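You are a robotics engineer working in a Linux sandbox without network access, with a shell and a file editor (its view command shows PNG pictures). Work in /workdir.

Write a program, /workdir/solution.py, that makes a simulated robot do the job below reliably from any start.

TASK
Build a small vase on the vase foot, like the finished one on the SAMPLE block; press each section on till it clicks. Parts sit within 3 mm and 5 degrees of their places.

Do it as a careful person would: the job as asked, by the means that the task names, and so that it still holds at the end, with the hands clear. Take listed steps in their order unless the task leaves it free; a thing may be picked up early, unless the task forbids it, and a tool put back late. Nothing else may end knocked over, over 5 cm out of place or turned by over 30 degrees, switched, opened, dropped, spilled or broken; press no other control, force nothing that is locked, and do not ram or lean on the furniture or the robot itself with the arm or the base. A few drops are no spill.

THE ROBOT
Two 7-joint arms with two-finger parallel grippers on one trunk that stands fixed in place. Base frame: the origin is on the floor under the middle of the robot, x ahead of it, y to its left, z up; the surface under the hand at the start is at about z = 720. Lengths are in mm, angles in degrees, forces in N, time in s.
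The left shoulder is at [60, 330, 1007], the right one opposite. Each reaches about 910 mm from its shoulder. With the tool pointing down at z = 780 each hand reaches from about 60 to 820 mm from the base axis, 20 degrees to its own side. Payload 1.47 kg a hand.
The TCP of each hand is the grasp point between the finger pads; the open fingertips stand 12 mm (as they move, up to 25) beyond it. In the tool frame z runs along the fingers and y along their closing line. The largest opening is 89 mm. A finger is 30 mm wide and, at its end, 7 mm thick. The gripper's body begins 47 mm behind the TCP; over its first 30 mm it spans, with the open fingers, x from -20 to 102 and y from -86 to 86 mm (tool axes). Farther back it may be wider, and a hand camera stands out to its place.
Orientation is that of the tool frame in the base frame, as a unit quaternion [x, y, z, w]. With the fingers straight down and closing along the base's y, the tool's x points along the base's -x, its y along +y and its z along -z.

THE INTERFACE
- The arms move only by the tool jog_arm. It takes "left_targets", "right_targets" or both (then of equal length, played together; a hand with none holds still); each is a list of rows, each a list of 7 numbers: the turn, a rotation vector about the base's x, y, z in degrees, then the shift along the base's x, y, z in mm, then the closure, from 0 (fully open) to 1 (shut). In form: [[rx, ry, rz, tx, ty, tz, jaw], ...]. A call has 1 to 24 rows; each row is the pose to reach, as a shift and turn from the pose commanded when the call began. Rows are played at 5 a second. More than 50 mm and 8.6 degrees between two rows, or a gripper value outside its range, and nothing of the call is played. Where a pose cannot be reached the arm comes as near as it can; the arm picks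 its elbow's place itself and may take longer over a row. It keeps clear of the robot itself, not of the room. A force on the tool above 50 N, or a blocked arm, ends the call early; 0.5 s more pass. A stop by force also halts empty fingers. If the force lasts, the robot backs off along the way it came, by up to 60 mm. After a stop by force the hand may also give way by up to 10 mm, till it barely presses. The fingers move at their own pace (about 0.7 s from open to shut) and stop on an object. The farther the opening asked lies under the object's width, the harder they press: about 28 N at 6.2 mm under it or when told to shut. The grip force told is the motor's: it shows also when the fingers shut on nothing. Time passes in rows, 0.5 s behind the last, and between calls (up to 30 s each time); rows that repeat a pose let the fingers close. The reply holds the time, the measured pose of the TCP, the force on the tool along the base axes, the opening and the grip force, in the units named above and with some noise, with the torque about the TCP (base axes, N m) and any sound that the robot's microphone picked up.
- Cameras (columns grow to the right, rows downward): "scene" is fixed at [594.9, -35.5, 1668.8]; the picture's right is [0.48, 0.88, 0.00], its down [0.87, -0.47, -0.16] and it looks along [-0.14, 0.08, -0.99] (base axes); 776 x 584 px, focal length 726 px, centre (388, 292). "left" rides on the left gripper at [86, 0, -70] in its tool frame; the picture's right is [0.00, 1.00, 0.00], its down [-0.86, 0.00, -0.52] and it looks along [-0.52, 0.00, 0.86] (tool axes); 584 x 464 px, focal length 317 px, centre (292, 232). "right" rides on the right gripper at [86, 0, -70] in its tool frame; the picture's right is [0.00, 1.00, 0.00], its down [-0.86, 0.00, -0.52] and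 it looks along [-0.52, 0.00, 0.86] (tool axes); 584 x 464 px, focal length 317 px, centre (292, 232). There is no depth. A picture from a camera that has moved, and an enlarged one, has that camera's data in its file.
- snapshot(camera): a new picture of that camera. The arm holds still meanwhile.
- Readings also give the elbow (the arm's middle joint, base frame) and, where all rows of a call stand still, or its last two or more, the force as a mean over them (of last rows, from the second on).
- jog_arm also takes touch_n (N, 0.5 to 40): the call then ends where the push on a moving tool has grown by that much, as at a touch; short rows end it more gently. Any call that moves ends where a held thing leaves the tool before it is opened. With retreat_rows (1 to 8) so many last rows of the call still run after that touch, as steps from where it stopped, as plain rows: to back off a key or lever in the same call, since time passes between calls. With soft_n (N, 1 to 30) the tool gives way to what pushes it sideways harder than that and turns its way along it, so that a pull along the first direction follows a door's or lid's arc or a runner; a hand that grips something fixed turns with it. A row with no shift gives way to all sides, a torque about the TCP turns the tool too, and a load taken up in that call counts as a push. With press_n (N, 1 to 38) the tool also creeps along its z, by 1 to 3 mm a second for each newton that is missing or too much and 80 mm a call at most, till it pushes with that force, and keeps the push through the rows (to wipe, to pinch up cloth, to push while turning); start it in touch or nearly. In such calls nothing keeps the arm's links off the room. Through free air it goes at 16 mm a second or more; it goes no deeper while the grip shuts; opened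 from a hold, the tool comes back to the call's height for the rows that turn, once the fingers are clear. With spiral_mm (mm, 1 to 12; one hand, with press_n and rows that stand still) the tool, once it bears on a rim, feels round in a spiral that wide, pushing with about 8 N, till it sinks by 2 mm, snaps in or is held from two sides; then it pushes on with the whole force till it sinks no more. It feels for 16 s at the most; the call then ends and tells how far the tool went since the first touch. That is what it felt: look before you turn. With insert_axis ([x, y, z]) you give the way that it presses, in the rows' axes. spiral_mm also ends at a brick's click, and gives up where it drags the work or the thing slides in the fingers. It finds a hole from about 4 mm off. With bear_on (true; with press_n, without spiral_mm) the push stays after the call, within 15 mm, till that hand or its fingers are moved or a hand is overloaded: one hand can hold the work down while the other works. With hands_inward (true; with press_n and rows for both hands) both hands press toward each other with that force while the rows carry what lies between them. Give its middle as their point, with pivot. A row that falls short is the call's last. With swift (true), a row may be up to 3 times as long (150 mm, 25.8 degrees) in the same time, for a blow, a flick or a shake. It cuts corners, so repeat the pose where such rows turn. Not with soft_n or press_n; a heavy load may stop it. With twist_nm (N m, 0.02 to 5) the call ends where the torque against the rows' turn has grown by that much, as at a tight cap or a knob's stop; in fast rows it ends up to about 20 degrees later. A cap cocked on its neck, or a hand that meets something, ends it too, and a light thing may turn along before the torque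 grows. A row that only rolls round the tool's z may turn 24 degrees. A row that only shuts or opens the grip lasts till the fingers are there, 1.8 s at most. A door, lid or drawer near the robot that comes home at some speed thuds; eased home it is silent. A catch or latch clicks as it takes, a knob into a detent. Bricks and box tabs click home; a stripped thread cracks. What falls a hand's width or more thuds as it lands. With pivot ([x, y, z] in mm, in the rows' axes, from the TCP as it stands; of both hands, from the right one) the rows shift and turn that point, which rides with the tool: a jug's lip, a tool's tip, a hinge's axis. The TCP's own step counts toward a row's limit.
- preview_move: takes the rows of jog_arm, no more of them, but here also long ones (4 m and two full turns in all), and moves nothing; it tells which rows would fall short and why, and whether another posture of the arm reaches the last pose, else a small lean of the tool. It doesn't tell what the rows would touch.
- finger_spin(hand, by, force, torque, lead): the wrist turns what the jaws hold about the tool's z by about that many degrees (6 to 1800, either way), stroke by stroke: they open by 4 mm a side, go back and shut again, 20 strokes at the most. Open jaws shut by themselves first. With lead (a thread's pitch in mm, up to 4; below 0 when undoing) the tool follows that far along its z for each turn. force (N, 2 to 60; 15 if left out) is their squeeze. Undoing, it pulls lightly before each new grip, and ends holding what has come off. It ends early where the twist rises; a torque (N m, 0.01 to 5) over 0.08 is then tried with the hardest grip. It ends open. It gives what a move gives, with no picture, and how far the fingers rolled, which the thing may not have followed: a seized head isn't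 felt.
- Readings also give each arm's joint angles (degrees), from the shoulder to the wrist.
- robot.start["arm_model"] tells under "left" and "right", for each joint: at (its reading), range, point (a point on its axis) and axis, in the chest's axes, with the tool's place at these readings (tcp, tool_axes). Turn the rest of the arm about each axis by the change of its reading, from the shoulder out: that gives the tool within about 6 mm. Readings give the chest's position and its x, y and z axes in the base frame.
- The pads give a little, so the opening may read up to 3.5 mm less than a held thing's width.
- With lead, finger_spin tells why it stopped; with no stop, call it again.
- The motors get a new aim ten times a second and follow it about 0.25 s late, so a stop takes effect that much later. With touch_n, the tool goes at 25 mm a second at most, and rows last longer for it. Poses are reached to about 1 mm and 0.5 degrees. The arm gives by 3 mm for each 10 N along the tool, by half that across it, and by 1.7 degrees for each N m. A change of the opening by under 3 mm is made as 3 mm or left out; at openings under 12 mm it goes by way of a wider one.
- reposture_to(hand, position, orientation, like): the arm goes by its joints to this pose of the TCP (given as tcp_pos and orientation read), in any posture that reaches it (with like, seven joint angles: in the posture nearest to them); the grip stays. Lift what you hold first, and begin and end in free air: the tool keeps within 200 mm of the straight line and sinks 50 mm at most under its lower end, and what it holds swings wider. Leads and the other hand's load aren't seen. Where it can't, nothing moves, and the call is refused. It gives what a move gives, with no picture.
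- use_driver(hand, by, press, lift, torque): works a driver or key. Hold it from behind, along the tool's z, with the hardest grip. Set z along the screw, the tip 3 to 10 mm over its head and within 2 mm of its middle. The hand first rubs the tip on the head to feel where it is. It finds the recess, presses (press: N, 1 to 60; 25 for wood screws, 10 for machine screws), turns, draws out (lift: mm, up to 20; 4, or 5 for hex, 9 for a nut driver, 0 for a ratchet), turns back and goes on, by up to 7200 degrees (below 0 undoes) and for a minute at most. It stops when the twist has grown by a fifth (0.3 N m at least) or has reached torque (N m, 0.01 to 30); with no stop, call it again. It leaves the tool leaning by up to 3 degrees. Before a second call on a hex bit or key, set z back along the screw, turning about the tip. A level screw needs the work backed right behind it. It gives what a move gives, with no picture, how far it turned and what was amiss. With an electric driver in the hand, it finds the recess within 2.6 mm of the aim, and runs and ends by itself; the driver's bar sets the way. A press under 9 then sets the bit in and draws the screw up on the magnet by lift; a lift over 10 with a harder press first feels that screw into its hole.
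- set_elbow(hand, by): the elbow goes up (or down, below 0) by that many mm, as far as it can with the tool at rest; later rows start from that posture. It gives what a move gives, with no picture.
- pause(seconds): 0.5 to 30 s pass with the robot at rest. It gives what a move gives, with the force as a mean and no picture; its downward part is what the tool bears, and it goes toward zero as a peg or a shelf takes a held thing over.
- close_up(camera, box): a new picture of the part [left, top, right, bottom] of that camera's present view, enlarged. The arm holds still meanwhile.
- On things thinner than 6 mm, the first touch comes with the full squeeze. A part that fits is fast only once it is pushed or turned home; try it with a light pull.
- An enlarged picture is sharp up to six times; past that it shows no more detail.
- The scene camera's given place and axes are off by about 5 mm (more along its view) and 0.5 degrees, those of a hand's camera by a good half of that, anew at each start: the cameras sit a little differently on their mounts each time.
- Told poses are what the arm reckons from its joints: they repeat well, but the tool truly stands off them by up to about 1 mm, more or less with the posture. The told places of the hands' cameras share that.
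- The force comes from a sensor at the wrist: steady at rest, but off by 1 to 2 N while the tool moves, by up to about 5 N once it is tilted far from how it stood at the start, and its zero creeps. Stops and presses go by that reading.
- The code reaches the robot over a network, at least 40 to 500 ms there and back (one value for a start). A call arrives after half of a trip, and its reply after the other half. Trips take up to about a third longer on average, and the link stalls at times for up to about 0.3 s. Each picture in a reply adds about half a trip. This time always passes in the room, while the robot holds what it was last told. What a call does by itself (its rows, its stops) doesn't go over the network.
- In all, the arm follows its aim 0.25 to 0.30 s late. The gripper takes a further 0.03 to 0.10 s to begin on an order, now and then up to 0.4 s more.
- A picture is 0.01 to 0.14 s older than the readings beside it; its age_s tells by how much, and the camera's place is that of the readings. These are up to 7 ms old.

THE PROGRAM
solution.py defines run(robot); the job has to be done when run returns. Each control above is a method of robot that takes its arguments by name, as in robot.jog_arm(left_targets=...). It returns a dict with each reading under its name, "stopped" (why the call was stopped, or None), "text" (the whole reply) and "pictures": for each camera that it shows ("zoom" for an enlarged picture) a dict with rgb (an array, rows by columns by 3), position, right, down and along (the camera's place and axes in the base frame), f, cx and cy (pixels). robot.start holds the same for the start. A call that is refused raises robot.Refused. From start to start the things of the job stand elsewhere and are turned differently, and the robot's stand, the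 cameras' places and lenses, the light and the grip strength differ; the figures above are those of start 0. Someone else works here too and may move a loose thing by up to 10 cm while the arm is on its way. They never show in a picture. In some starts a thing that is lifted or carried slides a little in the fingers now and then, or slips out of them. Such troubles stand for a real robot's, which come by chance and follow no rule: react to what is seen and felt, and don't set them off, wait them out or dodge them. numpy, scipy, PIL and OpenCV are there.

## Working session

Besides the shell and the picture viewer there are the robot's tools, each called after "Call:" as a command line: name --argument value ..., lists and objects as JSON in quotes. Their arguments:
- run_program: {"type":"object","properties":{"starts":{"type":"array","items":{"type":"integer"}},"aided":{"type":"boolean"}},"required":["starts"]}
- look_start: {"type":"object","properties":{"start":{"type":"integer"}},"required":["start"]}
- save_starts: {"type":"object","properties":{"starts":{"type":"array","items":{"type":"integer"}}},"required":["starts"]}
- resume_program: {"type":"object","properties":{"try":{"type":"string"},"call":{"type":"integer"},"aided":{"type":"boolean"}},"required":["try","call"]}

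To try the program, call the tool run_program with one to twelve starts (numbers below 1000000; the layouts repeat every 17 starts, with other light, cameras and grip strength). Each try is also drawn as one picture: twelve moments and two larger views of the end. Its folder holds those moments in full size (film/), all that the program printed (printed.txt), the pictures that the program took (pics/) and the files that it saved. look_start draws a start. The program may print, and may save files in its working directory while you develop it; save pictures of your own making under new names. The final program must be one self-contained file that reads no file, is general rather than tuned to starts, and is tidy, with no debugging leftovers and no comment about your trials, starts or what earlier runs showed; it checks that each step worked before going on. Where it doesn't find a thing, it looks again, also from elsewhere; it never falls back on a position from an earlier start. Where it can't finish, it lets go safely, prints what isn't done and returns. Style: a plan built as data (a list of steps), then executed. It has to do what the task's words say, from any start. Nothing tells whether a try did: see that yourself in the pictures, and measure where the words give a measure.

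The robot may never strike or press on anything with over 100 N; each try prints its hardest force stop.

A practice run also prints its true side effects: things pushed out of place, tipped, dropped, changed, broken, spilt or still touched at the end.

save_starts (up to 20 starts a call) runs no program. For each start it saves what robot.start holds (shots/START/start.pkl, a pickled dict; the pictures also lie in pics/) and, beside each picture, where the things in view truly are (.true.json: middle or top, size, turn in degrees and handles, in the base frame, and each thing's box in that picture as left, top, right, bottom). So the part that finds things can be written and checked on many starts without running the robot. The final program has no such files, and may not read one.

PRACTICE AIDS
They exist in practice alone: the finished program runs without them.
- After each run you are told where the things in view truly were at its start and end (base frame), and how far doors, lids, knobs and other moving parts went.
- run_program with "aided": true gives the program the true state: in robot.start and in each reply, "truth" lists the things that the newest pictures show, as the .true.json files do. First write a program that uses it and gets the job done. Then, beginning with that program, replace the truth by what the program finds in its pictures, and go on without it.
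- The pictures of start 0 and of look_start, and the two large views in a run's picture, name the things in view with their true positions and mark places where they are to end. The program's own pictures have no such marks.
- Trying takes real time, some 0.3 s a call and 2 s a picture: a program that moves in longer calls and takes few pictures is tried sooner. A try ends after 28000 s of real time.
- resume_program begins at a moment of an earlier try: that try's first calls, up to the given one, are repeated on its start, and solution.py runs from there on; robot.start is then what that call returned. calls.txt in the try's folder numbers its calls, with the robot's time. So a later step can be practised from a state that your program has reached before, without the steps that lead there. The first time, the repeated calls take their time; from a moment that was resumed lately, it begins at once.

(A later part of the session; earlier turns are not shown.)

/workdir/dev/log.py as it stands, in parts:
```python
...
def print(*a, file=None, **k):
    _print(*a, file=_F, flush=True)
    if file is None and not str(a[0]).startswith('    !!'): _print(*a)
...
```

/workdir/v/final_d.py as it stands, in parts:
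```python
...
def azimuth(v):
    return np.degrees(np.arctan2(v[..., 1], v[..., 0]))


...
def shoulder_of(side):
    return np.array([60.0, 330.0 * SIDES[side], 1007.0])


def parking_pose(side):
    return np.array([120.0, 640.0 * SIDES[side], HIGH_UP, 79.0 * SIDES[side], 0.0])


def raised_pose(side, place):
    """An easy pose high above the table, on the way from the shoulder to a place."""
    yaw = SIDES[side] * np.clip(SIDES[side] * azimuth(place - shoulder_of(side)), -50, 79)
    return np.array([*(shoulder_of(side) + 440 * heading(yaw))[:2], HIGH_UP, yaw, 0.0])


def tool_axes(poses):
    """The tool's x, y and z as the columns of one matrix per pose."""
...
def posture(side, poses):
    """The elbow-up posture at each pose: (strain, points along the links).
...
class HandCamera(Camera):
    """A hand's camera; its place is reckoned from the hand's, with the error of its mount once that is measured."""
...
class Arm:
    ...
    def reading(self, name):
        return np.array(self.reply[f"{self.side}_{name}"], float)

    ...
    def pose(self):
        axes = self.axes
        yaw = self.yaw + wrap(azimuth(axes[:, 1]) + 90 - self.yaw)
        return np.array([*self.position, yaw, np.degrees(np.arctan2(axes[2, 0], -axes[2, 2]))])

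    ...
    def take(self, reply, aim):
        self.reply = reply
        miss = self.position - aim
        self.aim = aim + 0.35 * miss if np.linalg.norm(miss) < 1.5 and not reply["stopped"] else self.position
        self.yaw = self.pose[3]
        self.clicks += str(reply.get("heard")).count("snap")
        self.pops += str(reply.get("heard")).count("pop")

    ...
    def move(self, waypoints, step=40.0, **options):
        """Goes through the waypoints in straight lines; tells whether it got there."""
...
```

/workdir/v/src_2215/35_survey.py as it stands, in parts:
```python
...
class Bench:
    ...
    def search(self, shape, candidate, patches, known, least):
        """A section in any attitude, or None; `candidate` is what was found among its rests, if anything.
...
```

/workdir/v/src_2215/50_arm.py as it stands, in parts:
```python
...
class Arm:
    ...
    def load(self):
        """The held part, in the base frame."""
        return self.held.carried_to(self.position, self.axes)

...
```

```bash
cd /workdir; cat src/60_grips.py; ls runs | tail -15
```

```text
# ---------------------------------------------------------------------------
# Grips, and the choice among them
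# ---------------------------------------------------------------------------

SPIGOT, STEM, GIRTH, ENDS = "spigot", "stem", "girth", "ends"
SPARE_OPENING, SHUT_OPENING = 11.0, 3.0
SHOVE_LENGTH, SHOVE_COST = 36.0, 20.0


def direction_of(part):
    """The azimuth that the top of a lying part points to; 0 for one that stands on either end."""
    return 0.0 if abs(part.axis[2]) > 0.98 else azimuth(part.axis)


def mounting_style(shape):
    return GIRTH if shape is MOUTH else SPIGOT


def grip_styles(part):
    """The styles of grip that suit a part as it lies."""
    if part.lean > 140:
        return [STEM if part.shape is MOUTH else GIRTH]
    by_spigot = part.shape is not MOUTH and (part.lean < 3 or 60 < part.lean < 108)
    return [GIRTH] + [SPIGOT] * by_spigot + [ENDS] * (abs(part.lean - 90) < 13)


def grip_width(shape, style):
    return {SPIGOT: 2 * shape.spigot, STEM: 2 * shape.outer[1, 0], GIRTH: 2 * shape.radius, ENDS: shape.height}[style]


def grip_poses(part, style, yaws, tilts):
    """The hand's poses for a style of grip."""
    poses = np.column_stack([np.zeros((len(yaws), 3)), yaws, tilts])
    axes, shape = tool_axes(poses), part.shape
    tip = finger_tip(grip_width(shape, style))
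    if style == SPIGOT:
        up = part.axis @ axes
        slant = np.degrees(np.arctan2(up[:, 0], -up[:, 2]))
        inset = np.interp(slant, [5, 10, 20, 30, 45, 80], [PAD_HALF_WIDTH, 9, 5, 3, 0, -9])
        overhang = np.sqrt(shape.outer[-4, 0] ** 2 - shape.spigot ** 2) * np.tan(np.radians(max(slant[0] - 90, 0)))
        point = part.at(shape.seat + (0.6 if is_upright(part) else 0.9 + overhang))
        in_tool = [-PAD_HALF_WIDTH, 0, tip] + inset[:, None] * np.cross(up, [0, 1, 0])
    else:
        widest = shape.outer[shape.outer[:, 0].argmax(), 1]
        point = part.at({STEM: 2.5, GIRTH: widest, ENDS: shape.height / 2}[style])
        floor = point[2] - 6.5 if style == STEM else part.skin()[:, 2].min() + 1.8
        room = max(point[2] - floor, 6.5)
        point[2] = floor + room
        sine, cosine = np.abs(np.sin(np.radians(tilts))) + 1e-6, np.cos(np.radians(tilts))
        aside = np.clip((8 * cosine + PAD_HALF_WIDTH * sine - room) / sine, 0, 11)
        depth = np.minimum((room - (PAD_HALF_WIDTH - aside) * sine) / cosine, 15)
        in_tool = np.column_stack([-np.sign(tilts) * aside, 0 * depth, tip - depth])
    return shifted(poses, point - np.einsum("nij,nj->ni", axes, in_tool))


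def holding_tilt(held):
    """The lean of the fingers at which a held part stands upright."""
    return np.degrees(np.arctan2(held.axis[0], -held.axis[2]))


def holding_poses(held, place, yaws):
    """The hand's poses that hold a part upright with its base at a place."""
    poses = np.column_stack([np.zeros((len(yaws), 3)), yaws, np.full(len(yaws), holding_tilt(held))])
    return shifted(poses, place - tool_axes(poses) @ held.base)


def load_spheres(held):
    """Rows of (x, y, z, radius) that enclose a held part."""
    skin = held.skin().reshape(len(held.shape.outer), -1, 3)[[0, -4, -1]].reshape(-1, 3)
    return np.column_stack([skin[::2], np.ones(len(skin[::2]))])


def release_opening(held, width):
    """How far to open when setting a part down: unless it is held by its top, it must be free to tip over."""
    return max(width, 2 * held.shape.radius * (held.shape is MOUTH)) + SPARE_OPENING


def yaws_about(side, place):
    return azimuth(place - shoulder_of(side)) + np.arange(-165.0, 181, 15)


def cheapest(options):
    """Of (cost, choice) pairs, the one that costs least."""
    return min(options, key=lambda option: option[0], default=(np.inf, None))


@dataclass
class Grip:
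    """A way to take a part as it was seen."""
    side: str
    style: str
    part: Part
    pose: np.ndarray
    skew: float    # by how much the closing fingers turn a lying part

    @property
    def width(self):
        return grip_width(self.part.shape, self.style)

    @property
    def span(self):
        """The opening at which the fingers meet the part."""
        across = (self.part.skin() - self.pose[:3]) @ tool_axes(self.pose)[:, 1]
        return self.width if self.style in (SPIGOT, STEM) else 2 * np.abs(across).max()

    @property
    def opening(self):
        return min(self.span + SPARE_OPENING, MAX_OPENING)

    @property
    def held(self):
        return self.part.moved(0, UP * self.skew).seen_from(self.pose[:3], tool_axes(self.pose))

    def pose_for(self, part):
        """The pose for the same grip on the part as it is seen now."""
        yaw = self.pose[3] + wrap(direction_of(part) - direction_of(self.part))
        return grip_poses(part, self.style, np.array([yaw]), self.pose[4:])[0]


def possible_grips(side, part, style, obstacles, skews=(0,)):
    """The grips of a style that this hand can reach, the best one for each lean of the fingers: (cost, grip)."""
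    outward = azimuth(part.middle - shoulder_of(side))
    tilts = [-30, -12, 0, 12, 24, 36, 48, 56]
    if abs(part.axis[2]) > 0.98:
        fans = {0: yaws_about(side, part.middle)}
        tilts = [0, 12, 20, 28, 36, 44] + [-30, -12, 56] * (style != SPIGOT)
    elif style == SPIGOT:
        fans = {0: outward + wrap(direction_of(part) + np.zeros(1) - outward)}
        tilts = {max(90 - part.lean - more, 0) for more in (0, 20, 40)}
    else:
        turns = np.array([-90, 90] if style == ENDS else [0, 180])
        fans = {skew: outward + wrap(direction_of(part) + turns + skew - outward) for skew in skews}

    def best_in_fan(tilt, skew, yaws):
        poses = grip_poses(part, style, yaws, np.full(len(yaws), float(tilt)))
        spheres = hand_spheres(Grip(side, style, part, poses[0], skew).opening)
        costs = obstacles.cost_with_lift(side, poses, spheres, TRAVEL_HEIGHT)
        costs += abs(tilt) / 15 + abs(skew) / 8 + np.abs(yaws - outward) / 200 + obstacles.snagged(poses)
        return costs.min(), Grip(side, style, part, poses[costs.argmin()], skew)

    best = [cheapest(best_in_fan(tilt, *fan) for fan in fans.items()) for tilt in tilts]
    return [option for option in best if np.isfinite(option[0])]


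def release_leans(held, width):
    """For each rest that a load can be set down in, other than upside down: (cost, the hand's pose over the origin)."""
    shape, spheres, best = held.shape, hand_spheres(release_opening(held, width)), {}
    skin = held.skin()
    for tilt in np.arange(-36.0, 57, 2):
        up = tool_axes(np.array([0, 0, 0, 0, tilt]))[2]
        height, elevation = -(skin @ up).min(), 90 - angle_between(held.axis, up)
        rest = shape.settles_to(elevation)
        unsure = any(abs(shape.settles_to(min(start + error, 90))[0] - rest[0]) > 12
                     for start in (elevation, rest[0]) for error in (-6, 6))
        cost = abs(tilt) / 15 + abs(elevation - rest[0]) / 6 + 5 * unsure
        hand_height = (height + spheres[:, :3] @ up - spheres[:, 3]).min()
        if rest[0] > -89 and hand_height > -2 and cost < best.get(rest, [np.inf])[0]:
            best[rest] = cost, np.array([0, 0, TABLE_Z + height, 0, tilt])
    return best


def possible_releases(side, held, width, spots, obstacles):
    """The ways for a hand to set its load down at one of the spots: (cost, pose, the part at rest)."""
    spheres = np.vstack([hand_spheres(release_opening(held, width)), load_spheres(held)])
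    for rest, (cost, pose) in release_leans(held, width).items():
        for spot in spots:
            yaws = yaws_about(side, spot)
            poses = pose + np.outer(yaws, [0, 0, 0, 1, 0])
            poses[:, :2] = (spot - tool_axes(poses) @ held.middle)[:, :2]
            costs = cost + obstacles.cost_with_lift(side, poses, spheres, TRAVEL_HEIGHT)
            costs += np.abs(yaws - yaws.mean()) / 200
            for k in np.nonzero(np.isfinite(costs))[0]:
                yield costs[k], poses[k], resting(held.shape, spot, rest, azimuth(tool_axes(poses[k]) @ held.axis))


def best_yaw(side, held, width, place, obstacles):
    """(cost, yaw) for the hand that lowers a held part to a place."""
    yaws = yaws_about(side, place)
    costs = obstacles.cost_with_lift(side, holding_poses(held, place, yaws), hand_spheres(width + 8), 35)
    costs += np.abs(yaws - azimuth(place - shoulder_of(side))) / 200
    return costs.min(), yaws[costs.argmin()]


@dataclass
class Shove:
    """A level stroke of the shut fingers, low over the table."""
    side: str
    start: np.ndarray
    end: np.ndarray


def possible_shoves(side, part, obstacles):
    """The strokes that push a part into the open, the best one for each direction: (cost, shove)."""
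    yaws, tilts = (grid.ravel() for grid in np.meshgrid(yaws_about(side, part.middle), [0.0, 20, 40, 56]))
    poses = np.column_stack([-heading(yaws) * np.interp(tilts, [0, 56], [PAD_HALF_WIDTH, 4])[:, None], yaws, tilts])
    axes, spheres = tool_axes(poses), hand_spheres(SHUT_OPENING)
    poses = shifted(poses, [*part.middle[:2], TABLE_Z + 3] - axes @ [-PAD_HALF_WIDTH, 0, finger_tip(SHUT_OPENING)])
    centres = poses[:, None, :3] + np.einsum("nij,kj->nki", axes, spheres[:, :3])
    radius, top = part.column(4.0)[2:]
    low = (centres[..., 2] - spheres[:, 3] < top).any(0)
    offsets = (part.skin()[::2] - centres[:, low, None]).astype(np.float32)
    excess = np.sum(offsets ** 2, 3) - spheres[low, 3:] ** 2
    for way in heading(np.arange(0.0, 360, 15)):
        track = part.middle + way * np.linspace(0, SHOVE_LENGTH, 7)[:, None]
        room = obstacles.room(track)
        if room.min() < min(room[0] - 2, radius):
            continue
        ahead = offsets @ way
        run_up = np.where(ahead ** 2 > excess, np.sqrt(np.abs(ahead ** 2 - excess)) - ahead, 0).max((1, 2))
        stroke = [shifted(poses, way * (length - run_up)[:, None]) for length in np.linspace(-6, SHOVE_LENGTH, 3)]
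        costs = np.max([obstacles.cost_with_lift(side, stage, spheres, TRAVEL_HEIGHT) for stage in stroke], 0)
        costs += tilts / 30 + 3 * np.abs(axes[..., 0] @ way) + run_up / 15 + 4 * obstacles.snagged(stroke[0])
        cost = costs.min() + max(radius + 40 - room[-1], 0) / 4 + 10 * (obstacles.overhang[map_cells(track[-1])] > 0)
        yield SHOVE_COST + cost, Shove(side, stroke[0][costs.argmin()], stroke[-1][costs.argmin()])


class Handling:
    """Weighs the ways to handle one section, with the bench as it is now."""

    def __init__(self, bench, handicaps, obstacles):
        self.bench, self.handicaps, self.obstacles = bench, handicaps, obstacles
        self.onward_costs = {}

    def grips(self, part, styles, skews=(0,)):
        grips = [(cost + self.handicaps[side], grip) for side in SIDES for style in styles
                 for cost, grip in possible_grips(side, part, style, self.obstacles, skews)]
        return sorted(grips, key=lambda option: option[0])

    def best_mount(self, part):
        """(cost, grip) for the best grip with which one hand can take a part and set it on the vase."""
        best, place = (np.inf, None), self.bench.stack.at(self.bench.stack.shape.seat)
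        for cost, grip in self.grips(part, {mounting_style(part.shape)} & {*grip_styles(part)}):
            if cost < best[0] and abs(grip.held.axis[1]) < 0.05 and holding_tilt(grip.held) > -15:
                cost += best_yaw(grip.side, grip.held, grip.width, place, self.obstacles)[0]
                best = cheapest([best, (cost, grip)])
        return best

    def onward_cost(self, part):
        """What it will cost to mount a part that has been set down: at once, or after standing it up."""
        key = tuple(np.round([*part.middle, *part.axis * 10]))
        if key not in self.onward_costs:
            costs = [self.best_mount(part)[0], 40 + part.lean / 10]
            if costs[0] > 18 and not is_upright(part):
                costs += [cost + 10 + release_leans(grip.held, grip.width).get(part.shape.rests[0], [np.inf])[0]
                          for cost, grip in self.grips(part, [GIRTH]) if abs(grip.pose[4]) >= 30]
            self.onward_costs[key] = min(costs)
        return self.onward_costs[key]

    def best_release(self, side, held, width, near, bound=np.inf):
        """(cost, pose) for setting a load down so that it is easiest to mount afterwards."""
        best, spots = (bound, None), self.bench.free_spots(self.obstacles, side, near)
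        releases = sorted(possible_releases(side, held, width, spots, self.obstacles), key=lambda release: release[0])
        for cost, pose, part in releases[:60]:
            if cost < best[0]:
                best = cheapest([best, (cost + self.onward_cost(part), pose)])
        return best

    def best_move(self, part, bound=np.inf):
        """(cost, grip or shove) for the best way to put a part where, or how, it is easier to mount."""
        best = bound, None
        for cost, grip in self.grips(part, grip_styles(part), (0, -15, 15, -30, 30)):
            if cost + 1 < best[0]:
                more, pose = self.best_release(grip.side, grip.held, grip.width, part.middle, best[0] - cost)
                best = best if pose is None else (cost + more, grip)
        if best[0] > SHOVE_COST + 5 and self.obstacles.room(part.middle, 50) < part.column(25)[2]:
            best = cheapest([best, *(shove for side in SIDES for shove in possible_shoves(side, part, self.obstacles))])
        return best


def best_press(bench, handicaps):
    """How two fingers can best bear on the vase's top: (side, opening, the top as seen from the tool, yaw).

    They bear most steadily when flat, with their ends or their sides.
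    """
    head, options = head_of(bench.stack).shape, []
    opening = 2 * (head.outer[-1, 0] - 4.5)
    for side in SIDES:
        for tilt in (0, 12, 30, 50, 75, 90):
            contact = np.array([-PAD_HALF_WIDTH * (tilt > 0), 0, finger_tip(opening) - 17 * (tilt == 90)])
            top = Part(head, contact, tool_axes(np.array([0, 0, 0, 0, tilt]))[2])
            cost, yaw = best_yaw(side, top, opening, bench.stack.top + UP * 12, bench.obstacles())
            options.append((cost + 8 * (tilt % 90 > 0) + tilt / 90 + handicaps[side], (side, opening, top, yaw)))
    cost, press = cheapest(options)
    if not np.isfinite(cost):
        raise Trouble("no hand reaches the top of the vase")
    return press


047_start157
048_start145
049_start145
050_start169
050_start170
050_start171
050_start172
050_start173
050_start174
050_start175
050_start176
050_start177
050_start178
050_start179
050_start180
```

```bash
cd /workdir; ls runs/050_start173 runs/050_start173/pics | head -40; cat runs/050_start173/printed.txt; cat runs/050_start173/pics/000_scene.json 2>/dev/null; ls shots | tr '\n' ' '; ls dev
```

```text
runs/050_start173:
calls.txt
film
film.png
pics
printed.txt
solution.py

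runs/050_start173/pics:
000_left.json
000_left.png
000_right.json
000_right.png
000_scene.json
000_scene.png
007_scene.json
007_scene.png
008_zoom.json
008_zoom.png
009_zoom.json
009_zoom.png
010_zoom.json
010_zoom.png
011_zoom.json
011_zoom.png
012_zoom.json
012_zoom.png
013_zoom.json
013_zoom.png
014_zoom.json
014_zoom.png
018_left.json
018_left.png
019_zoom.json
019_zoom.png
020_zoom.json
020_zoom.png
021_zoom.json
021_zoom.png
022_zoom.json
put on the shoulder ring: the shoulder ring is not where it seemed to be
put on the neck collar: the neck collar is not where it seemed to be
put on the neck collar: the neck collar is not where it seemed to be
put on the neck collar: the neck collar is not where it seemed to be
put on the neck collar: the neck collar is not where it seemed to be
put on the fluted mouth: the fluted mouth is not where it seemed to be
put on the fluted mouth: the fluted mouth is not where it seemed to be
put on the fluted mouth: the fluted mouth is not where it seemed to be
put on the fluted mouth: the fluted mouth is not where it seemed to be
put on the fluted mouth: the fluted mouth is not where it seemed to be
put on the fluted mouth: the fluted mouth is not where it seemed to be
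put on the fluted mouth: the fluted mouth is not where it seemed to be
put on the fluted mouth: the fluted mouth is not where it seemed to be
Not done: put on the fluted mouth; press home the fluted mouth
{"position": [-49.0, 844.7, 1436.7], "right": [-0.7839, -0.6209, 0.0], "down": [-0.4092, 0.5167, -0.752], "along": [0.4669, -0.5895, -0.6591], "f": 647.0, "cx": 388.0, "cy": 292.0, "age_s": 0.104}0 1 10 11 12 13 14 15 16 2 3 4 5 6 7 8 9 a136.py
a2.py
a3.py
base.py
cal0.pkl
cal0_0.pkl
cal0_1.pkl
calls.py
col.py
drops.py
e1.py
e2.py
e3.py
e4.py
e5.py
e6.py
e7.py
final.py
geo.py
geo2.py
geo3.py
geo4.py
kin.py
lay.py
lib.py
log.py
m.py
mc.py
mc1.py
mc2.py
mc3.py
mc4.py
mk.sh
mont.py
p1.py
rep.sh
show3.py
t1.py
t10.py
t2.py
t3.py
t4.py
t5.py
t6.py
t7.py
t8.py
t9.py
x1.py
x10.py
x11.py
x12.py
x13.py
x14.py
x2.py
x3.py
x4.py
x5.py
x6.py
x7.py
x8.py
x9.py
```

```bash
cd /workdir; cat runs/050_start174/printed.txt; sed -n 295,345p runs/050_start174/calls.txt | cut -c1-260
```

```text
put on the lower belly cup: the lower belly cup is not where it seemed to be
put on the throat tube: the left hand stopped short: out of reach
put on the throat tube: the left hand stopped short: out of reach
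put on the throat tube: the left hand stopped short: out of reach
put on the throat tube: the left hand stopped short: out of reach
put on the throat tube: the left hand stopped short: out of reach
put on the throat tube: the left hand stopped short: out of reach
put on the throat tube: the left hand stopped short: out of reach
put on the throat tube: the left hand stopped short: out of reach
take the hands clear: the left hand stopped short: out of reach
take the hands clear: the left hand stopped short: out of reach
take the hands clear: the left hand stopped short: out of reach
take the hands clear: the left hand stopped short: out of reach
take the hands clear: the left hand stopped short: out of reach
take the hands clear: the left hand stopped short: out of reach
take the hands clear: the left hand stopped short: out of reach
take the hands clear: the left hand stopped short: out of reach
Not done: put on the throat tube; press home the throat tube; put on the fluted mouth; press home the fluted mouth; take the hands clear
295 489.4 s reposture_to
296 489.5 s snapshot
297 490.1 s close_up
298 490.6 s close_up
299 490.7 s close_up
300 503.6 s reposture_to
301 508.6 s jog_arm
302 508.6 s close_up
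303 510.1 s jog_arm
304 510.2 s close_up
305 511.7 s jog_arm
306 514.5 s jog_arm
307 515.4 s jog_arm
308 517.7 s jog_arm
309 519.3 s jog_arm
310 524.7 s jog_arm
311 528.1 s jog_arm
312 529.1 s set_elbow
313 529.2 s close_up
314 529.7 s close_up
315 532.0 s jog_arm
316 534.4 s jog_arm
317 537.8 s jog_arm
318 541.7 s jog_arm
319 547.0 s jog_arm
320 549.6 s jog_arm
321 551.2 s jog_arm
322 557.9 s jog_arm
323 563.1 s jog_arm
324 566.9 s jog_arm
325 572.1 s jog_arm
326 574.7 s jog_arm
327 576.3 s jog_arm
328 582.8 s jog_arm
329 587.9 s jog_arm
330 592.1 s jog_arm
331 597.4 s jog_arm
332 600.0 s jog_arm
333 601.6 s jog_arm
334 608.2 s jog_arm
335 612.4 s jog_arm
336 616.1 s jog_arm
337 621.4 s jog_arm
338 624.0 s jog_arm
339 625.6 s jog_arm
340 632.1 s jog_arm
341 636.6 s jog_arm
342 640.2 s jog_arm
343 645.5 s jog_arm
344 647.8 s jog_arm
345 649.4 s jog_arm
```

```bash
cd /workdir; python3 - <<'E'
import json,glob,re
seen={}
for f in sorted(glob.glob('runs/*_start*/pics/000_scene.json')):
    s=int(re.search(r'start(\d+)',f).group(1))
    seen[s]=json.load(open(f))
for s in sorted(seen,key=lambda s:(s%17,s)):
    d=seen[s]; print(s%17,s,[round(x) for x in d['position']],[round(x,2) for x in d['along']],d['f'])
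E
python3 - <<'E'
from PIL import Image
a=Image.open('/workdir/runs/050_start173/pics/000_scene.png').convert('RGB');b=Image.open('/workdir/runs/050_start173/pics/007_scene.png').convert('RGB')
m=Image.new('RGB',(a.width*2,a.height));m.paste(a,(0,0));m.paste(b,(a.width,0));m.save('/workdir/m.jpg',quality=88)
E
```

```text
0 0 [595, -36, 1669] [-0.14, 0.08, -0.99] 725.5
0 17 [406, 73, 1676] [0.1, -0.07, -0.99] 725.3
0 34 [611, 113, 1663] [-0.16, -0.08, -0.98] 652.4
0 51 [519, 238, 1649] [0.02, -0.27, -0.96] 802.3
0 68 [729, -20, 1636] [-0.28, 0.02, -0.96] 693.9
0 85 [524, 69, 1678] [0.01, -0.08, -1.0] 802.3
0 102 [719, 180, 1625] [-0.25, -0.26, -0.93] 683.6
0 136 [514, 217, 1655] [0.02, -0.24, -0.97] 802.3
0 153 [533, 220, 1653] [0.01, -0.25, -0.97] 802.3
0 170 [356, 232, 1642] [0.17, -0.25, -0.95] 802.3
1 1 [363, 169, 1765] [-0.08, 0.02, -1.0] 718.1
1 18 [478, 340, 1766] [-0.21, -0.02, -0.98] 554.2
1 35 [380, 122, 1758] [-0.1, 0.06, -0.99] 764.8
1 52 [163, -90, 1703] [0.16, 0.32, -0.93] 594.5
1 69 [309, 78, 1757] [0.0, 0.1, -0.99] 597.4
1 86 [172, 104, 1758] [0.16, 0.09, -0.98] 802.3
1 103 [411, 199, 1760] [-0.12, -0.01, -0.99] 758.1
1 120 [438, 165, 1751] [-0.16, 0.02, -0.99] 737.5
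1 137 [153, 144, 1761] [0.19, 0.04, -0.98] 802.3
1 154 [292, 166, 1770] [0.01, 0.01, -1.0] 767.6
1 171 [181, 205, 1768] [0.12, -0.02, -0.99] 728.2
2 2 [670, -247, 1640] [-0.19, 0.29, -0.94] 646.8
2 19 [784, -19, 1646] [-0.38, -0.01, -0.92] 663.4
2 36 [589, -4, 1686] [-0.1, -0.06, -0.99] 585.0
2 53 [334, 128, 1643] [0.23, -0.18, -0.96] 802.3
2 70 [636, 69, 1673] [-0.16, -0.12, -0.98] 640.6
2 87 [579, 20, 1685] [-0.08, -0.06, -0.99] 627.0
2 104 [706, -231, 1641] [-0.24, 0.29, -0.93] 642.3
2 121 [794, -21, 1649] [-0.39, 0.02, -0.92] 682.9
2 138 [684, 135, 1658] [-0.23, -0.19, -0.95] 675.4
2 155 [757, 51, 1652] [-0.35, -0.07, -0.94] 643.0
2 172 [425, -93, 1675] [0.13, 0.09, -0.99] 631.0
3 3 [233, 262, 1706] [0.03, 0.02, -1.0] 698.4
3 20 [239, 46, 1664] [0.07, 0.31, -0.95] 587.5
3 37 [306, -124, 1995] [-0.03, 0.37, -0.93] 802.3
3 54 [345, 139, 1705] [-0.12, 0.12, -0.99] 802.3
3 71 [266, 156, 1692] [0.03, 0.17, -0.98] 562.3
3 88 [481, 57, 1644] [-0.27, 0.24, -0.93] 783.3
3 105 [281, 270, 1742] [0.0, 0.04, -1.0] 798.0
3 122 [513, 194, 1676] [-0.27, 0.06, -0.96] 802.3
3 139 [236, 331, 1709] [0.07, -0.09, -0.99] 701.2
3 156 [518, 467, 1669] [-0.34, -0.19, -0.92] 774.5
3 173 [-49, 845, 1437] [0.47, -0.59, -0.66] 647.0
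4 4 [309, -31, 1689] [0.29, -0.07, -0.96] 698.9
4 21 [594, 63, 1693] [-0.08, -0.13, -0.99] 802.3
4 38 [464, -95, 1704] [0.06, 0.08, -0.99] 743.2
4 55 [691, 60, 1677] [-0.23, -0.13, -0.96] 728.0
4 72 [708, -103, 1678] [-0.22, 0.03, -0.97] 763.9
4 89 [377, -149, 1694] [0.17, 0.15, -0.97] 745.3
4 106 [554, -110, 1701] [-0.05, 0.11, -0.99] 720.6
4 123 [310, 99, 1665] [0.28, -0.2, -0.94] 757.1
4 140 [700, -77, 1682] [-0.21, 0.0, -0.98] 747.2
4 157 [556, 42, 1699] [-0.02, -0.14, -0.99] 802.3
4 174 [598, -150, 1694] [-0.04, 0.09, -1.0] 738.8
5 5 [681, 102, 1723] [-0.25, 0.0, -0.97] 761.4
5 22 [611, 288, 1719] [-0.19, -0.18, -0.97] 553.1
5 39 [525, 208, 1738] [-0.1, -0.08, -0.99] 515.3
5 56 [713, 217, 1710] [-0.25, -0.14, -0.96] 596.6
5 73 [743, 270, 1694] [-0.29, -0.2, -0.94] 586.2
5 90 [780, 176, 1693] [-0.33, -0.11, -0.94] 639.5
5 107 [596, 257, 1727] [-0.17, -0.14, -0.98] 542.0
5 124 [369, 160, 1731] [0.09, -0.05, -0.99] 728.3
5 141 [796, 75, 1688] [-0.39, 0.05, -0.92] 802.3
5 158 [700, 254, 1708] [-0.24, -0.18, -0.95] 585.7
5 175 [579, 224, 1733] [-0.15, -0.1, -0.98] 532.3
6 23 [299, -110, 1722] [0.16, 0.05, -0.99] 524.2
6 40 [716, -146, 1700] [-0.3, 0.19, -0.94] 645.3
6 57 [424, 227, 1710] [-0.0, -0.3, -0.96] 719.3
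6 74 [471, 127, 1735] [-0.06, -0.13, -0.99] 802.3
6 91 [898, -207, 2002] [-0.37, 0.16, -0.91] 802.3
6 108 [350, 57, 1734] [0.09, -0.06, -0.99] 715.4
6 125 [656, 80, 1722] [-0.23, -0.16, -0.96] 587.3
6 142 [626, 160, 1714] [-0.21, -0.2, -0.96] 630.1
6 159 [526, 79, 1740] [-0.12, -0.08, -0.99] 567.6
6 176 [626, -54, 1732] [-0.26, 0.01, -0.97] 569.6
7 7 [841, 84, 1664] [-0.37, -0.04, -0.93] 696.5
7 24 [706, -132, 1667] [-0.15, 0.23, -0.96] 703.0
7 41 [556, -2, 1699] [-0.0, 0.02, -1.0] 802.3
7 58 [338, 154, 1666] [0.29, -0.17, -0.94] 802.3
7 75 [703, 16, 1694] [-0.22, 0.07, -0.97] 802.3
7 92 [499, -15, 1692] [0.07, 0.02, -1.0] 618.6
7 109 [528, 138, 1697] [0.01, -0.11, -0.99] 801.8
7 126 [732, 51, 1687] [-0.26, -0.04, -0.97] 691.5
7 143 [700, 38, 1695] [-0.22, -0.01, -0.97] 744.9
7 160 [765, -3, 1680] [-0.29, 0.06, -0.95] 802.3
7 177 [922, -48, 1638] [-0.46, 0.11, -0.88] 802.3
8 25 [398, 116, 1667] [0.11, -0.07, -0.99] 756.6
8 42 [702, 69, 1634] [-0.34, 0.0, -0.94] 802.3
8 59 [446, 95, 1668] [0.03, -0.1, -0.99] 802.3
8 76 [704, -4, 1632] [-0.35, 0.05, -0.94] 802.3
8 93 [165, 10, 1607] [0.36, -0.03, -0.93] 767.0
8 110 [750, 116, 1612] [-0.38, -0.06, -0.92] 773.8
8 127 [692, 130, 1631] [-0.26, -0.14, -0.95] 770.6
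8 144 [460, 119, 1666] [-0.04, -0.09, -0.99] 802.3
8 161 [746, -59, 1612] [-0.4, 0.12, -0.91] 802.3
8 178 [424, 126, 1664] [0.07, -0.11, -0.99] 802.3
9 9 [795, 0, 1675] [-0.31, 0.01, -0.95] 678.0
9 26 [822, -1, 1661] [-0.34, -0.01, -0.94] 665.4
9 43 [718, 65, 1684] [-0.19, -0.13, -0.97] 570.2
9 60 [856, -48, 1654] [-0.38, 0.04, -0.93] 700.6
9 77 [706, -8, 1695] [-0.19, -0.01, -0.98] 617.9
9 94 [692, 4, 1697] [-0.17, -0.01, -0.98] 628.8
9 111 [825, -85, 1660] [-0.34, 0.12, -0.93] 779.8
9 128 [769, -20, 1680] [-0.28, 0.02, -0.96] 694.5
9 145 [624, 139, 1689] [-0.06, -0.18, -0.98] 654.4
9 162 [660, 4, 1701] [-0.13, -0.05, -0.99] 557.5
9 179 [367, 227, 1656] [0.25, -0.34, -0.91] 764.9
10 27 [632, 136, 1710] [-0.13, -0.13, -0.98] 665.7
10 44 [297, 140, 1676] [0.26, -0.14, -0.96] 802.3
10 61 [622, 79, 1704] [-0.11, -0.1, -0.99] 625.8
10 78 [731, 164, 1673] [-0.25, -0.18, -0.95] 627.6
10 95 [582, 93, 1724] [-0.07, -0.07, -0.99] 669.0
10 129 [562, 116, 1711] [-0.08, -0.09, -0.99] 691.7
10 146 [730, 215, 1678] [-0.25, -0.22, -0.94] 649.2
10 163 [568, 155, 1710] [-0.08, -0.15, -0.99] 802.3
10 180 [544, 113, 1717] [-0.05, -0.1, -0.99] 802.3
11 28 [647, -30, 1649] [-0.25, -0.04, -0.97] 598.1
11 45 [512, 75, 1653] [-0.05, -0.16, -0.99] 781.6
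11 62 [572, 155, 1630] [-0.12, -0.27, -0.95] 696.2
11 96 [648, -51, 1657] [-0.23, -0.07, -0.97] 591.5
11 113 [758, -120, 1613] [-0.39, 0.09, -0.92] 698.0
11 130 [781, -17, 1607] [-0.42, -0.04, -0.91] 625.6
11 147 [452, 58, 1657] [0.02, -0.16, -0.99] 776.0
11 164 [259, -115, 1638] [0.28, 0.02, -0.96] 626.0
12 29 [384, 152, 1683] [-0.12, 0.2, -0.97] 701.1
12 46 [246, 129, 1661] [0.1, 0.28, -0.95] 633.4
12 63 [200, 163, 1676] [0.13, 0.11, -0.98] 802.3
12 80 [238, 57, 1636] [0.08, 0.3, -0.95] 802.3
12 97 [503, 494, 1642] [-0.26, -0.21, -0.94] 757.9
12 114 [497, 282, 1658] [-0.22, 0.07, -0.97] 802.3
12 131 [542, 460, 1642] [-0.34, -0.14, -0.93] 802.3
12 148 [512, 259, 1673] [-0.23, 0.09, -0.97] 802.3
12 165 [544, 224, 1633] [-0.25, 0.16, -0.95] 792.1
13 30 [496, -78, 1687] [0.04, 0.09, -0.99] 669.2
13 47 [750, 54, 1643] [-0.32, -0.04, -0.95] 719.7
13 64 [341, 103, 1670] [0.2, -0.14, -0.97] 759.0
13 81 [512, 48, 1688] [-0.01, -0.08, -1.0] 802.3
13 98 [600, 71, 1679] [-0.11, -0.1, -0.99] 690.0
13 115 [635, 164, 1658] [-0.18, -0.19, -0.97] 685.9
13 132 [538, 288, 1632] [-0.05, -0.36, -0.93] 795.4
13 149 [445, 44, 1688] [0.1, -0.06, -0.99] 659.9
13 166 [776, -89, 1644] [-0.36, 0.1, -0.93] 802.3
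14 31 [426, 139, 1655] [0.13, -0.08, -0.99] 802.3
14 48 [335, 213, 1990] [0.16, -0.13, -0.98] 802.3
14 65 [673, -126, 1615] [-0.23, 0.3, -0.92] 741.7
14 82 [487, 195, 1661] [0.06, -0.15, -0.99] 802.3
14 99 [653, 234, 1625] [-0.2, -0.19, -0.96] 798.8
14 133 [713, -56, 1620] [-0.29, 0.2, -0.94] 703.9
14 150 [864, 176, 1942] [-0.31, -0.09, -0.95] 802.3
14 167 [524, 197, 1650] [0.02, -0.16, -0.99] 802.3
15 32 [621, -121, 1720] [-0.07, 0.13, -0.99] 755.7
15 49 [359, -204, 1675] [0.22, 0.26, -0.94] 708.3
15 66 [410, 253, 1676] [0.17, -0.31, -0.94] 802.3
15 83 [700, 292, 1663] [-0.13, -0.37, -0.92] 782.1
15 100 [754, 254, 1653] [-0.26, -0.33, -0.91] 652.8
15 134 [783, -215, 1659] [-0.27, 0.26, -0.93] 802.3
15 151 [817, -41, 1679] [-0.31, 0.01, -0.95] 704.4
15 168 [495, 166, 1710] [0.08, -0.19, -0.98] 802.3
16 33 [790, 6, 1632] [-0.39, -0.06, -0.92] 768.4
16 50 [743, -47, 1655] [-0.33, 0.04, -0.94] 672.1
16 67 [467, -160, 1680] [0.03, 0.22, -0.98] 802.3
16 84 [662, 175, 1668] [-0.21, -0.25, -0.94] 787.2
16 101 [518, -207, 1676] [-0.04, 0.22, -0.97] 802.3
16 135 [494, -70, 1695] [0.01, 0.05, -1.0] 780.8
16 152 [335, -173, 1663] [0.23, 0.24, -0.94] 786.7
16 169 [691, 45, 1660] [-0.24, -0.11, -0.96] 802.3
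```

View /workdir/m.jpg

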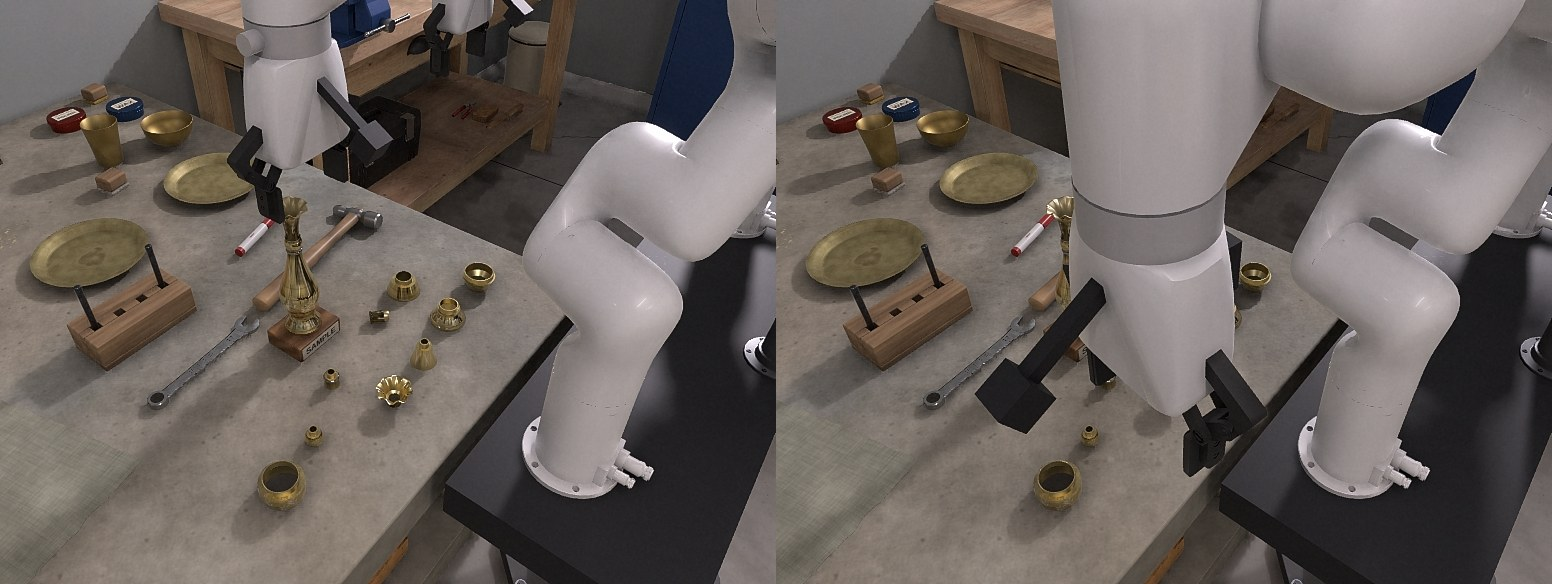

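```bash
cd /workdir; ls runs/050_start174/pics | tail -12; for f in $(ls runs/050_start174/pics/*.json | tail -4); do echo $f; cat $f; echo; done; ls runs/050_start174/film; cat dev/a136.py | head -60; cat dev/kin.py | head -80; sed -n 346,420p runs/050_start174/calls.txt | tr '\n' ';'
```

```text
331_zoom.json
331_zoom.png
332_zoom.json
332_zoom.png
335_zoom.json
335_zoom.png
337_zoom.json
337_zoom.png
347_zoom.json
347_zoom.png
348_zoom.json
348_zoom.png
runs/050_start174/pics/335_zoom.json
{"position": [468.4, -165.7, 892.8], "right": [-0.3002, 0.9538, -0.0], "down": [0.8166, 0.257, 0.5169], "along": [0.4931, 0.1551, -0.856], "f": 1028.2, "cx": 295.2, "cy": 335.8, "age_s": 0.026}
runs/050_start174/pics/337_zoom.json
{"position": [434.9, -178.4, 850.7], "right": [-0.3103, 0.9507, -0.0013], "down": [0.8131, 0.2661, 0.5179], "along": [0.4927, 0.1597, -0.8554], "f": 1301.3, "cx": 289.9, "cy": -28.7, "age_s": 0.044}
runs/050_start174/pics/347_zoom.json
{"position": [581.2, -6.2, 1047.4], "right": [0.3045, -0.9525, 0.0001], "down": [-0.5396, -0.1726, -0.8241], "along": [0.7849, 0.2508, -0.5665], "f": 954.0, "cx": 289.0, "cy": -120.2, "age_s": 0.042}
runs/050_start174/pics/348_zoom.json
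{"position": [581.1, -6.2, 1047.2], "right": [0.3047, -0.9525, -0.0003], "down": [-0.5398, -0.1724, -0.824], "along": [0.7847, 0.2512, -0.5666], "f": 1225.4, "cx": -127.5, "cy": -30.9, "age_s": 0.016}
00_0s.png
01_42s.png
02_83s.png
03_127s.png
04_183s.png
05_255s.png
06_336s.png
07_442s.png
08_576s.png
09_680s.png
10_798s.png
11_895s.png
import sys, json, glob, importlib.util
import numpy as np
from PIL import Image
spec = importlib.util.spec_from_file_location('S', '/workdir/v/final_b.py'); S = importlib.util.module_from_spec(spec); sys.modules['S'] = S; spec.loader.exec_module(S)
globals().update({k: v for k, v in vars(S).items() if not k.startswith('__')})
np.set_printoptions(precision=2, suppress=True, linewidth=170)
mount = np.array([-1.9, 0.58, 1.9, -0.04, -0.05, -0.08])
def V(n, focus):
    p = json.load(open(f'runs/036_start136/pics/{n}_zoom.json')); p['rgb'] = np.array(Image.open(f'runs/036_start136/pics/{n}_zoom.png').convert('RGB'))
    return View(p, np.array(p['position']), camera_axes(p), focus).remounted(mount)
base = np.array([554.5, -66, 720.])
head = head_of(Part(vase(9), base)).moved(UP * 1.4)
print('nominal', head.base)
def free(v, head):
    g = [head.moved(UP * r, [a, b, 0]) for r in (0, 4) for a in range(-36, 37, 6) for b in range(-36, 37, 6)]
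    f = best_of(match(v, x, 10, False, unit(v.eye - head.middle)) for x in g)[1]
    return refine([v], [f], np.array([2, 2, 2, 3, 3, 3.]))
for a, b in ((422, 424), (441, 443), (456, 458)):
    vs = [V(n, head.middle) for n in (a, b)]
    fs = [free(v, head) for v in vs]
    both = refine(vs, fs, np.array([2, 2, 3, 3, 3, 3.]))
    ups = [refine([v], [match(v, head, 14, False)[1]], np.array([3, 3, 3, 0, 0, 5.])) for v in vs]
    print(a, b, 'base', both.base - head.base, 'lean', round(both.lean, 1), azimuth(both.axis).round(), 'clar', [round(clarity(v, both), 2) for v in vs], 'single', [(round(f.lean, 1), round(clarity(v, f), 2)) for v, f in zip(vs, fs)], 'upright', [(round(clarity(v, f), 2), f.base - head.base) for v, f in zip(vs, ups)])
for n in (410, 411, 413, 414):
    p = json.load(open(f'runs/036_start136/pics/{n}_zoom.json')); print(n, p['position'], azimuth(np.array(p['right'])) + 90)
st = head_of(Part(vase(8), base))
vs = [V(n, st.middle) for n in (411, 414)]
fs = [refine([v], [match(v, st, 6, False)[1]], np.array([3, 3, 3, 0, 0, 5.])) for v in vs]
print([f.base for f in fs], refine(vs, fs, np.array([2, 2, 1, .2, .2, 3])).top)
v = V(413, head.middle + UP * 19); f = free(v, head.moved(UP * 18.6)); print('load', f.base, f.lean, azimuth(f.axis), clarity(v, f))
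import pickle,numpy as np
from scipy.spatial.transform import Rotation as Rot
from scipy.optimize import least_squares
np.set_printoptions(precision=1,suppress=True,linewidth=160)
def fk(m,q):
    R=np.eye(3);t=np.zeros(3);pts=[]
    for a,p,d in zip(m['axis'],m['point'],np.radians(np.array(q)-m['at'])):
        pts.append(R@p+t)
        Ri=Rot.from_rotvec(np.array(a)/np.linalg.norm(a)*d).as_matrix()
        t=t+R@(p-Ri@p); R=R@Ri
    return R@m['tcp']+t+[0,0,1007],R@np.array(m['tool_axes']).T,np.array(pts)+[0,0,1007]
if __name__=='__main__':
    d=pickle.load(open('shots/0/start.pkl','rb'))
    for h in ('left','right'):
        m=d['arm_model'][h]
        for q in ([0,0,0,90,0,90,0],[30,0,0,90,0,90,0],[0,20,0,90,0,90,0],[0,0,0,110,0,90,0],[0,0,0,90,0,70,0],[0,0,0,90,0,90,30],[0,0,0,0,0,0,0]):
            p,R,pts=fk(m,q); print(h,q,p,'x',R[:,0],'z',R[:,2],'elbow',pts[3],'wrist',pts[5])
346 655.9 s jog_arm;347 659.9 s jog_arm;348 663.9 s jog_arm;349 669.2 s jog_arm;350 672.0 s jog_arm;351 673.6 s jog_arm;352 680.1 s jog_arm;353 683.5 s jog_arm;354 687.4 s jog_arm;355 692.6 s jog_arm;356 695.2 s jog_arm;357 696.8 s jog_arm;358 703.5 s jog_arm;359 708.1 s jog_arm;360 712.1 s jog_arm;361 717.4 s jog_arm;362 720.0 s jog_arm;363 721.6 s jog_arm;364 728.1 s jog_arm;365 733.5 s jog_arm;366 734.7 s jog_arm;367 738.7 s jog_arm;368 744.1 s jog_arm;369 746.9 s jog_arm;370 748.5 s jog_arm;371 755.9 s jog_arm;372 760.9 s jog_arm;373 765.5 s jog_arm;374 770.7 s jog_arm;375 773.5 s jog_arm;376 775.1 s jog_arm;377 781.7 s jog_arm;378 786.5 s jog_arm;379 790.0 s jog_arm;380 795.2 s jog_arm;381 798.0 s jog_arm;382 799.6 s jog_arm;383 806.1 s jog_arm;384 809.6 s jog_arm;385 813.2 s jog_arm;386 818.5 s jog_arm;387 821.3 s jog_arm;388 822.9 s jog_arm;389 829.2 s jog_arm;390 833.8 s jog_arm;391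 837.6 s jog_arm;392 842.9 s jog_arm;393 845.7 s jog_arm;394 847.3 s jog_arm;395 854.0 s jog_arm;396 858.7 s jog_arm;397 862.8 s jog_arm;398 868.1 s jog_arm;399 871.0 s jog_arm;400 872.6 s jog_arm;401 879.8 s jog_arm;402 882.5 s jog_arm;403 886.5 s jog_arm;404 891.9 s jog_arm;405 894.5 s jog_arm;
```

```bash
cd /workdir; grep -l REFUSED runs/*/log.txt | head; grep -h -B6 -A3 REFUSED runs/*/log.txt | cut -c1-220 | head -80; ls -t runs | head -20; cat dev/mk.sh; cat dev/log.py | head -50
```

```text
runs/048_start145/log.txt
[1344s c204] set down [615.96   0.06 751.37  12.62   0.  ]
    !! c205 OOR , 80.1, 27.5, 90.9, -78.5, -143.5] left_elbow: [289.0, 153.0, 1077.9] left hand out of reach, approached as far as the arm can: row 1 (row 1: the arm is stretched; short by 21.0 mm and 6.0 degrees) right_
put on the throat tube: the left hand stopped short: out of reach
[1347s c205] RESULT False
[1347s c205] ===== press home the throat tube 0
    !! c206 OOR  52.7, 63.1, 154.7, -94.6, -161.0] left_elbow: [233.9, 265.8, 1240.1] left hand out of reach, approached as far as the arm can: row 16 (row 16: joint 6 at its end (1 is at the shoulder); short by 5.0 mm a
[1351s c209] REFUSED
[1361s c213]    stack 0.75
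[1361s c215]    found fluted mouth 1.54 0.0
[1361s c216]    search throat tube []
050_start173
050_start178
050_start175
050_start174
050_start176
050_start179
050_start177
050_start169
050_start172
050_start170
050_start171
050_start180
049_start145
048_start145
047_start157
046_start157
045_start157
044_start157
043_start158
043_start164
cd /workdir && cat src/*.py dev/log.py > solution.py && python3 -c "import ast;ast.parse(open('solution.py').read())" && wc -l solution.py

# ---- development only ----
import pickle as _pk
from PIL import Image as _Im
np.set_printoptions(precision=2, suppress=True, linewidth=170)
_F = open('log.txt', 'w'); _print = print
def print(*a, file=None, **k):
    _print(*a, file=_F, flush=True)
    if file is None and not str(a[0]).startswith('    !!'): _print(*a)
_n = [0]; _R = [None]; _T = {}; _time = [0]
def _overlay(view, part, size=464):
    im = view.rgb.astype(np.uint8).copy()
    uv = view.project(view.edges_of(part, 1.0)[0])
    for u in uv: cv2.circle(im, tuple(int(x) for x in np.round(u * 16)), 14, (255, 0, 0), -1, cv2.LINE_AA, 4)
    return im
def log(*a, view=None, part=None, truth=None, trouble=None):
    if trouble is not None:
        if isinstance(trouble, Trouble): return
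        if 'FLOOR' in str(trouble): raise trouble
        import traceback; a = (*a, traceback.format_exc())
    a = [round(float(x), 2) if isinstance(x, (float, np.floating)) else x for x in a]
    if view is not None:
        _n[0] += 1; _Im.fromarray(_overlay(view, part)).save(f'fit{_n[0]:03d}.jpg', quality=88); a.append(f'#{_n[0]}')
        if a[0] == 'load':
            v = copy(view); v.fields = {}; v.rgb = view.rgb.astype(np.uint8)
            _pk.dump(dict(rgb=v.rgb, f=v.f, centre=v.centre, eye=v.eye, axes=v.axes, fingers=vars(v.screens[0]), name=part.shape.name, base=part.base, axis=part.axis, truth=_T.get(part.shape.name)), open(f'load{_n[0]:03d}.pkl', 'wb'))
    if truth and truth in _T: a += ['TRUE', _T[truth]['centre'], _T[truth]['tilt']]
    print(f'[{_time[0]:.0f}s c{_R[0].n}]', *[str(x).replace('array', '').replace('np.float64', '') for x in a], flush=True, file=_F)
class _Spy:
    def __init__(s, r): s.r = r; s.n = 0; s.start = r.start; s.Refused = r.Refused
    def __getattr__(s, k):
        f = getattr(s.r, k)
        def g(**kw):
            s.n += 1; rep = f(**kw); _time[0] = rep.get('time_s', _time[0])
            for t in rep.get('truth') or []: _T[t['name']] = t
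            if rep.get('heard') or (rep.get('stopped') and 'as much as was asked' not in rep['stopped']): print(f'    !! c{s.n}', k, rep.get('heard'), rep.get('stopped'))
            if k == 'jog_arm' and 'out of reach' in rep['text']: print(f'    !! c{s.n} OOR', rep['text'][rep['text'].find('out of reach') - 80:][:260].replace('\n', ' '), rep['left_tcp_pos'], rep['left_joint angles'], rep['right_tcp_pos'], rep['right_joint angles'])
            return rep
        return g
_run = run
def run(robot):
    _R[0] = r = _Spy(robot)
    _run(r)
```

```bash
cd /workdir; cp solution.py v/cur.py; cmp v/cur.py v/final_d.py && echo same; cat > dev/probe.py <<'E'

def run(robot):
    np.set_printoptions(precision=1, suppress=True, linewidth=170)
    HandCamera.__init__ = lambda self, arm: None
    arm = Arm(robot, 'left'); arm.asked_opening = 0; arm.yaw = arm.pose[3]
    def show(tag):
        s, l = posture('left', arm.pose[None])
        print(tag, arm.pose, 'q', arm.reading('joint angles'), 'elbow', arm.reading('elbow'), 'plan', l[0, -1], 'strain', s, 'open', arm.opening)
    def rep(pose, like=True):
        outward = azimuth(pose[:3] - shoulder_of('left')) * -1
        kw = dict(like=[float(outward), -20, 0, 118, 0, 85, 0]) if like else {}
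        try:
            r = robot.reposture_to(hand='left', position=pose[:3].tolist(), orientation=Rotation.from_matrix(tool_axes(pose)).as_quat().tolist(), **kw)
            arm.yaw = pose[3]; arm.take(r, pose[:3]); show('reposture ok'); return True
        except robot.Refused as e:
            print('REFUSED', pose, str(e)[:400]); return False
    show('start')
    print(robot.start['text'][:900])
    ok = arm.move(raised_pose('left', arm.position), 25); show(f'raised {ok}')
    if not ok: print(arm.reply['text'][:900])
    if not rep(parking_pose('left')):
        rep(raised_pose('left', arm.position))
        ok = arm.move(parking_pose('left'), 20); show(f'parked {ok}')
        if not ok: print(arm.reply['text'][:900])
        rep(parking_pose('left')) or rep(raised_pose('left', np.array([600, 330, 900.]))) or rep(raised_pose('left', np.array([600, 0, 900.])))
E
cat v/final_d.py dev/probe.py > solution.py
```

```text
same
```

Call:
resume_program --try "050_start174" --call 314

```text
start 174: the program crashed; ended at 526 s after 1 calls; force stops 0; side effects: none; picture: runs/051_start174/film.png
truly, at the start (base frame, mm): vase foot middle [757.0, -33.0, 737.0], turned 9.0 degrees; lower belly cup middle [492.0, -58.0, 736.0], turned -94.0 degrees; belly ring middle [678.0, 86.0, 736.0], turned -113.0 degrees; shoulder ring middle [482.0, -200.0, 736.0], turned 47.0 degrees; neck cone middle [561.0, 9.0, 740.0], turned 38.0 degrees; neck collar middle [467.0, -333.0, 733.0], turned -33.0 degrees; neck bead middle [638.0, -74.0, 733.0], turned -166.0 degrees; throat tube middle [542.0, -144.0, 730.0], turned 96.0 degrees; fluted mouth middle [586.0, -193.0, 734.0], turned -58.0 degrees; small sample vase middle [714.0, -191.0, 857.0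], turned -135.0 degrees; sample block middle [714.0, -191.0, 734.0], turned -135.0 degrees
truly, at the end (base frame, mm): vase foot middle [756.0, -33.0, 737.0], turned 10.0 degrees; lower belly cup middle [756.0, -33.0, 762.0], turned -23.0 degrees; belly ring middle [756.0, -33.0, 785.0], turned -123.0 degrees; shoulder ring middle [756.0, -33.0, 809.0], turned -22.0 degrees; neck cone middle [756.0, -33.0, 837.0], turned -48.0 degrees; neck collar middle [756.0, -33.0, 863.0], turned 35.0 degrees; neck bead middle [756.0, -33.0, 880.0], turned -108.0 degrees; throat tube middle [542.0, -144.0, 730.0], turned 96.0 degrees; fluted mouth middle [586.0, -193.0, 734.0], turned -58.0 degrees
start [ 386.1  628.2  956.2 -167.6  -83.6] q [-54.5 -12.   -7.9 163.1 130.   65.5 -36.4] elbow [  48.   326.1 1304.1] plan [  57.3  324.4 1304.6] strain [2.] open 0.0
3.87 times; it has an f, cx and cy of its own
Traceback (most recent call last):
  File "solution.py", line 2171, in run
    ok = arm.move(raised_pose('left', arm.position), 25); show(f'raised {ok}')
  File "solution.py", line 1305, in move
    if not self.jog(np.hstack([turns, part[:, :3] - self.aim]), **options):
           ~~~~~~~~^^^^^^^^^^^^^^^^^^^^^^^^^^^^^^^^^^^^^^^^^^^^^^^^^^^^^^^
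  File "solution.py", line 1295, in jog
    self.take(self.robot.jog_arm(**{f"{self.side}_targets": targets}, **options), self.aim + targets[-1][3:6])
              ~~~~~~~~~~~~~~~~~~^^^^^^^^^^^^^^^^^^^^^^^^^^^^^^^^^^^^^^^^^^^^^^^^
Refused: row 1 steps farther than a row can; nothing moved
```

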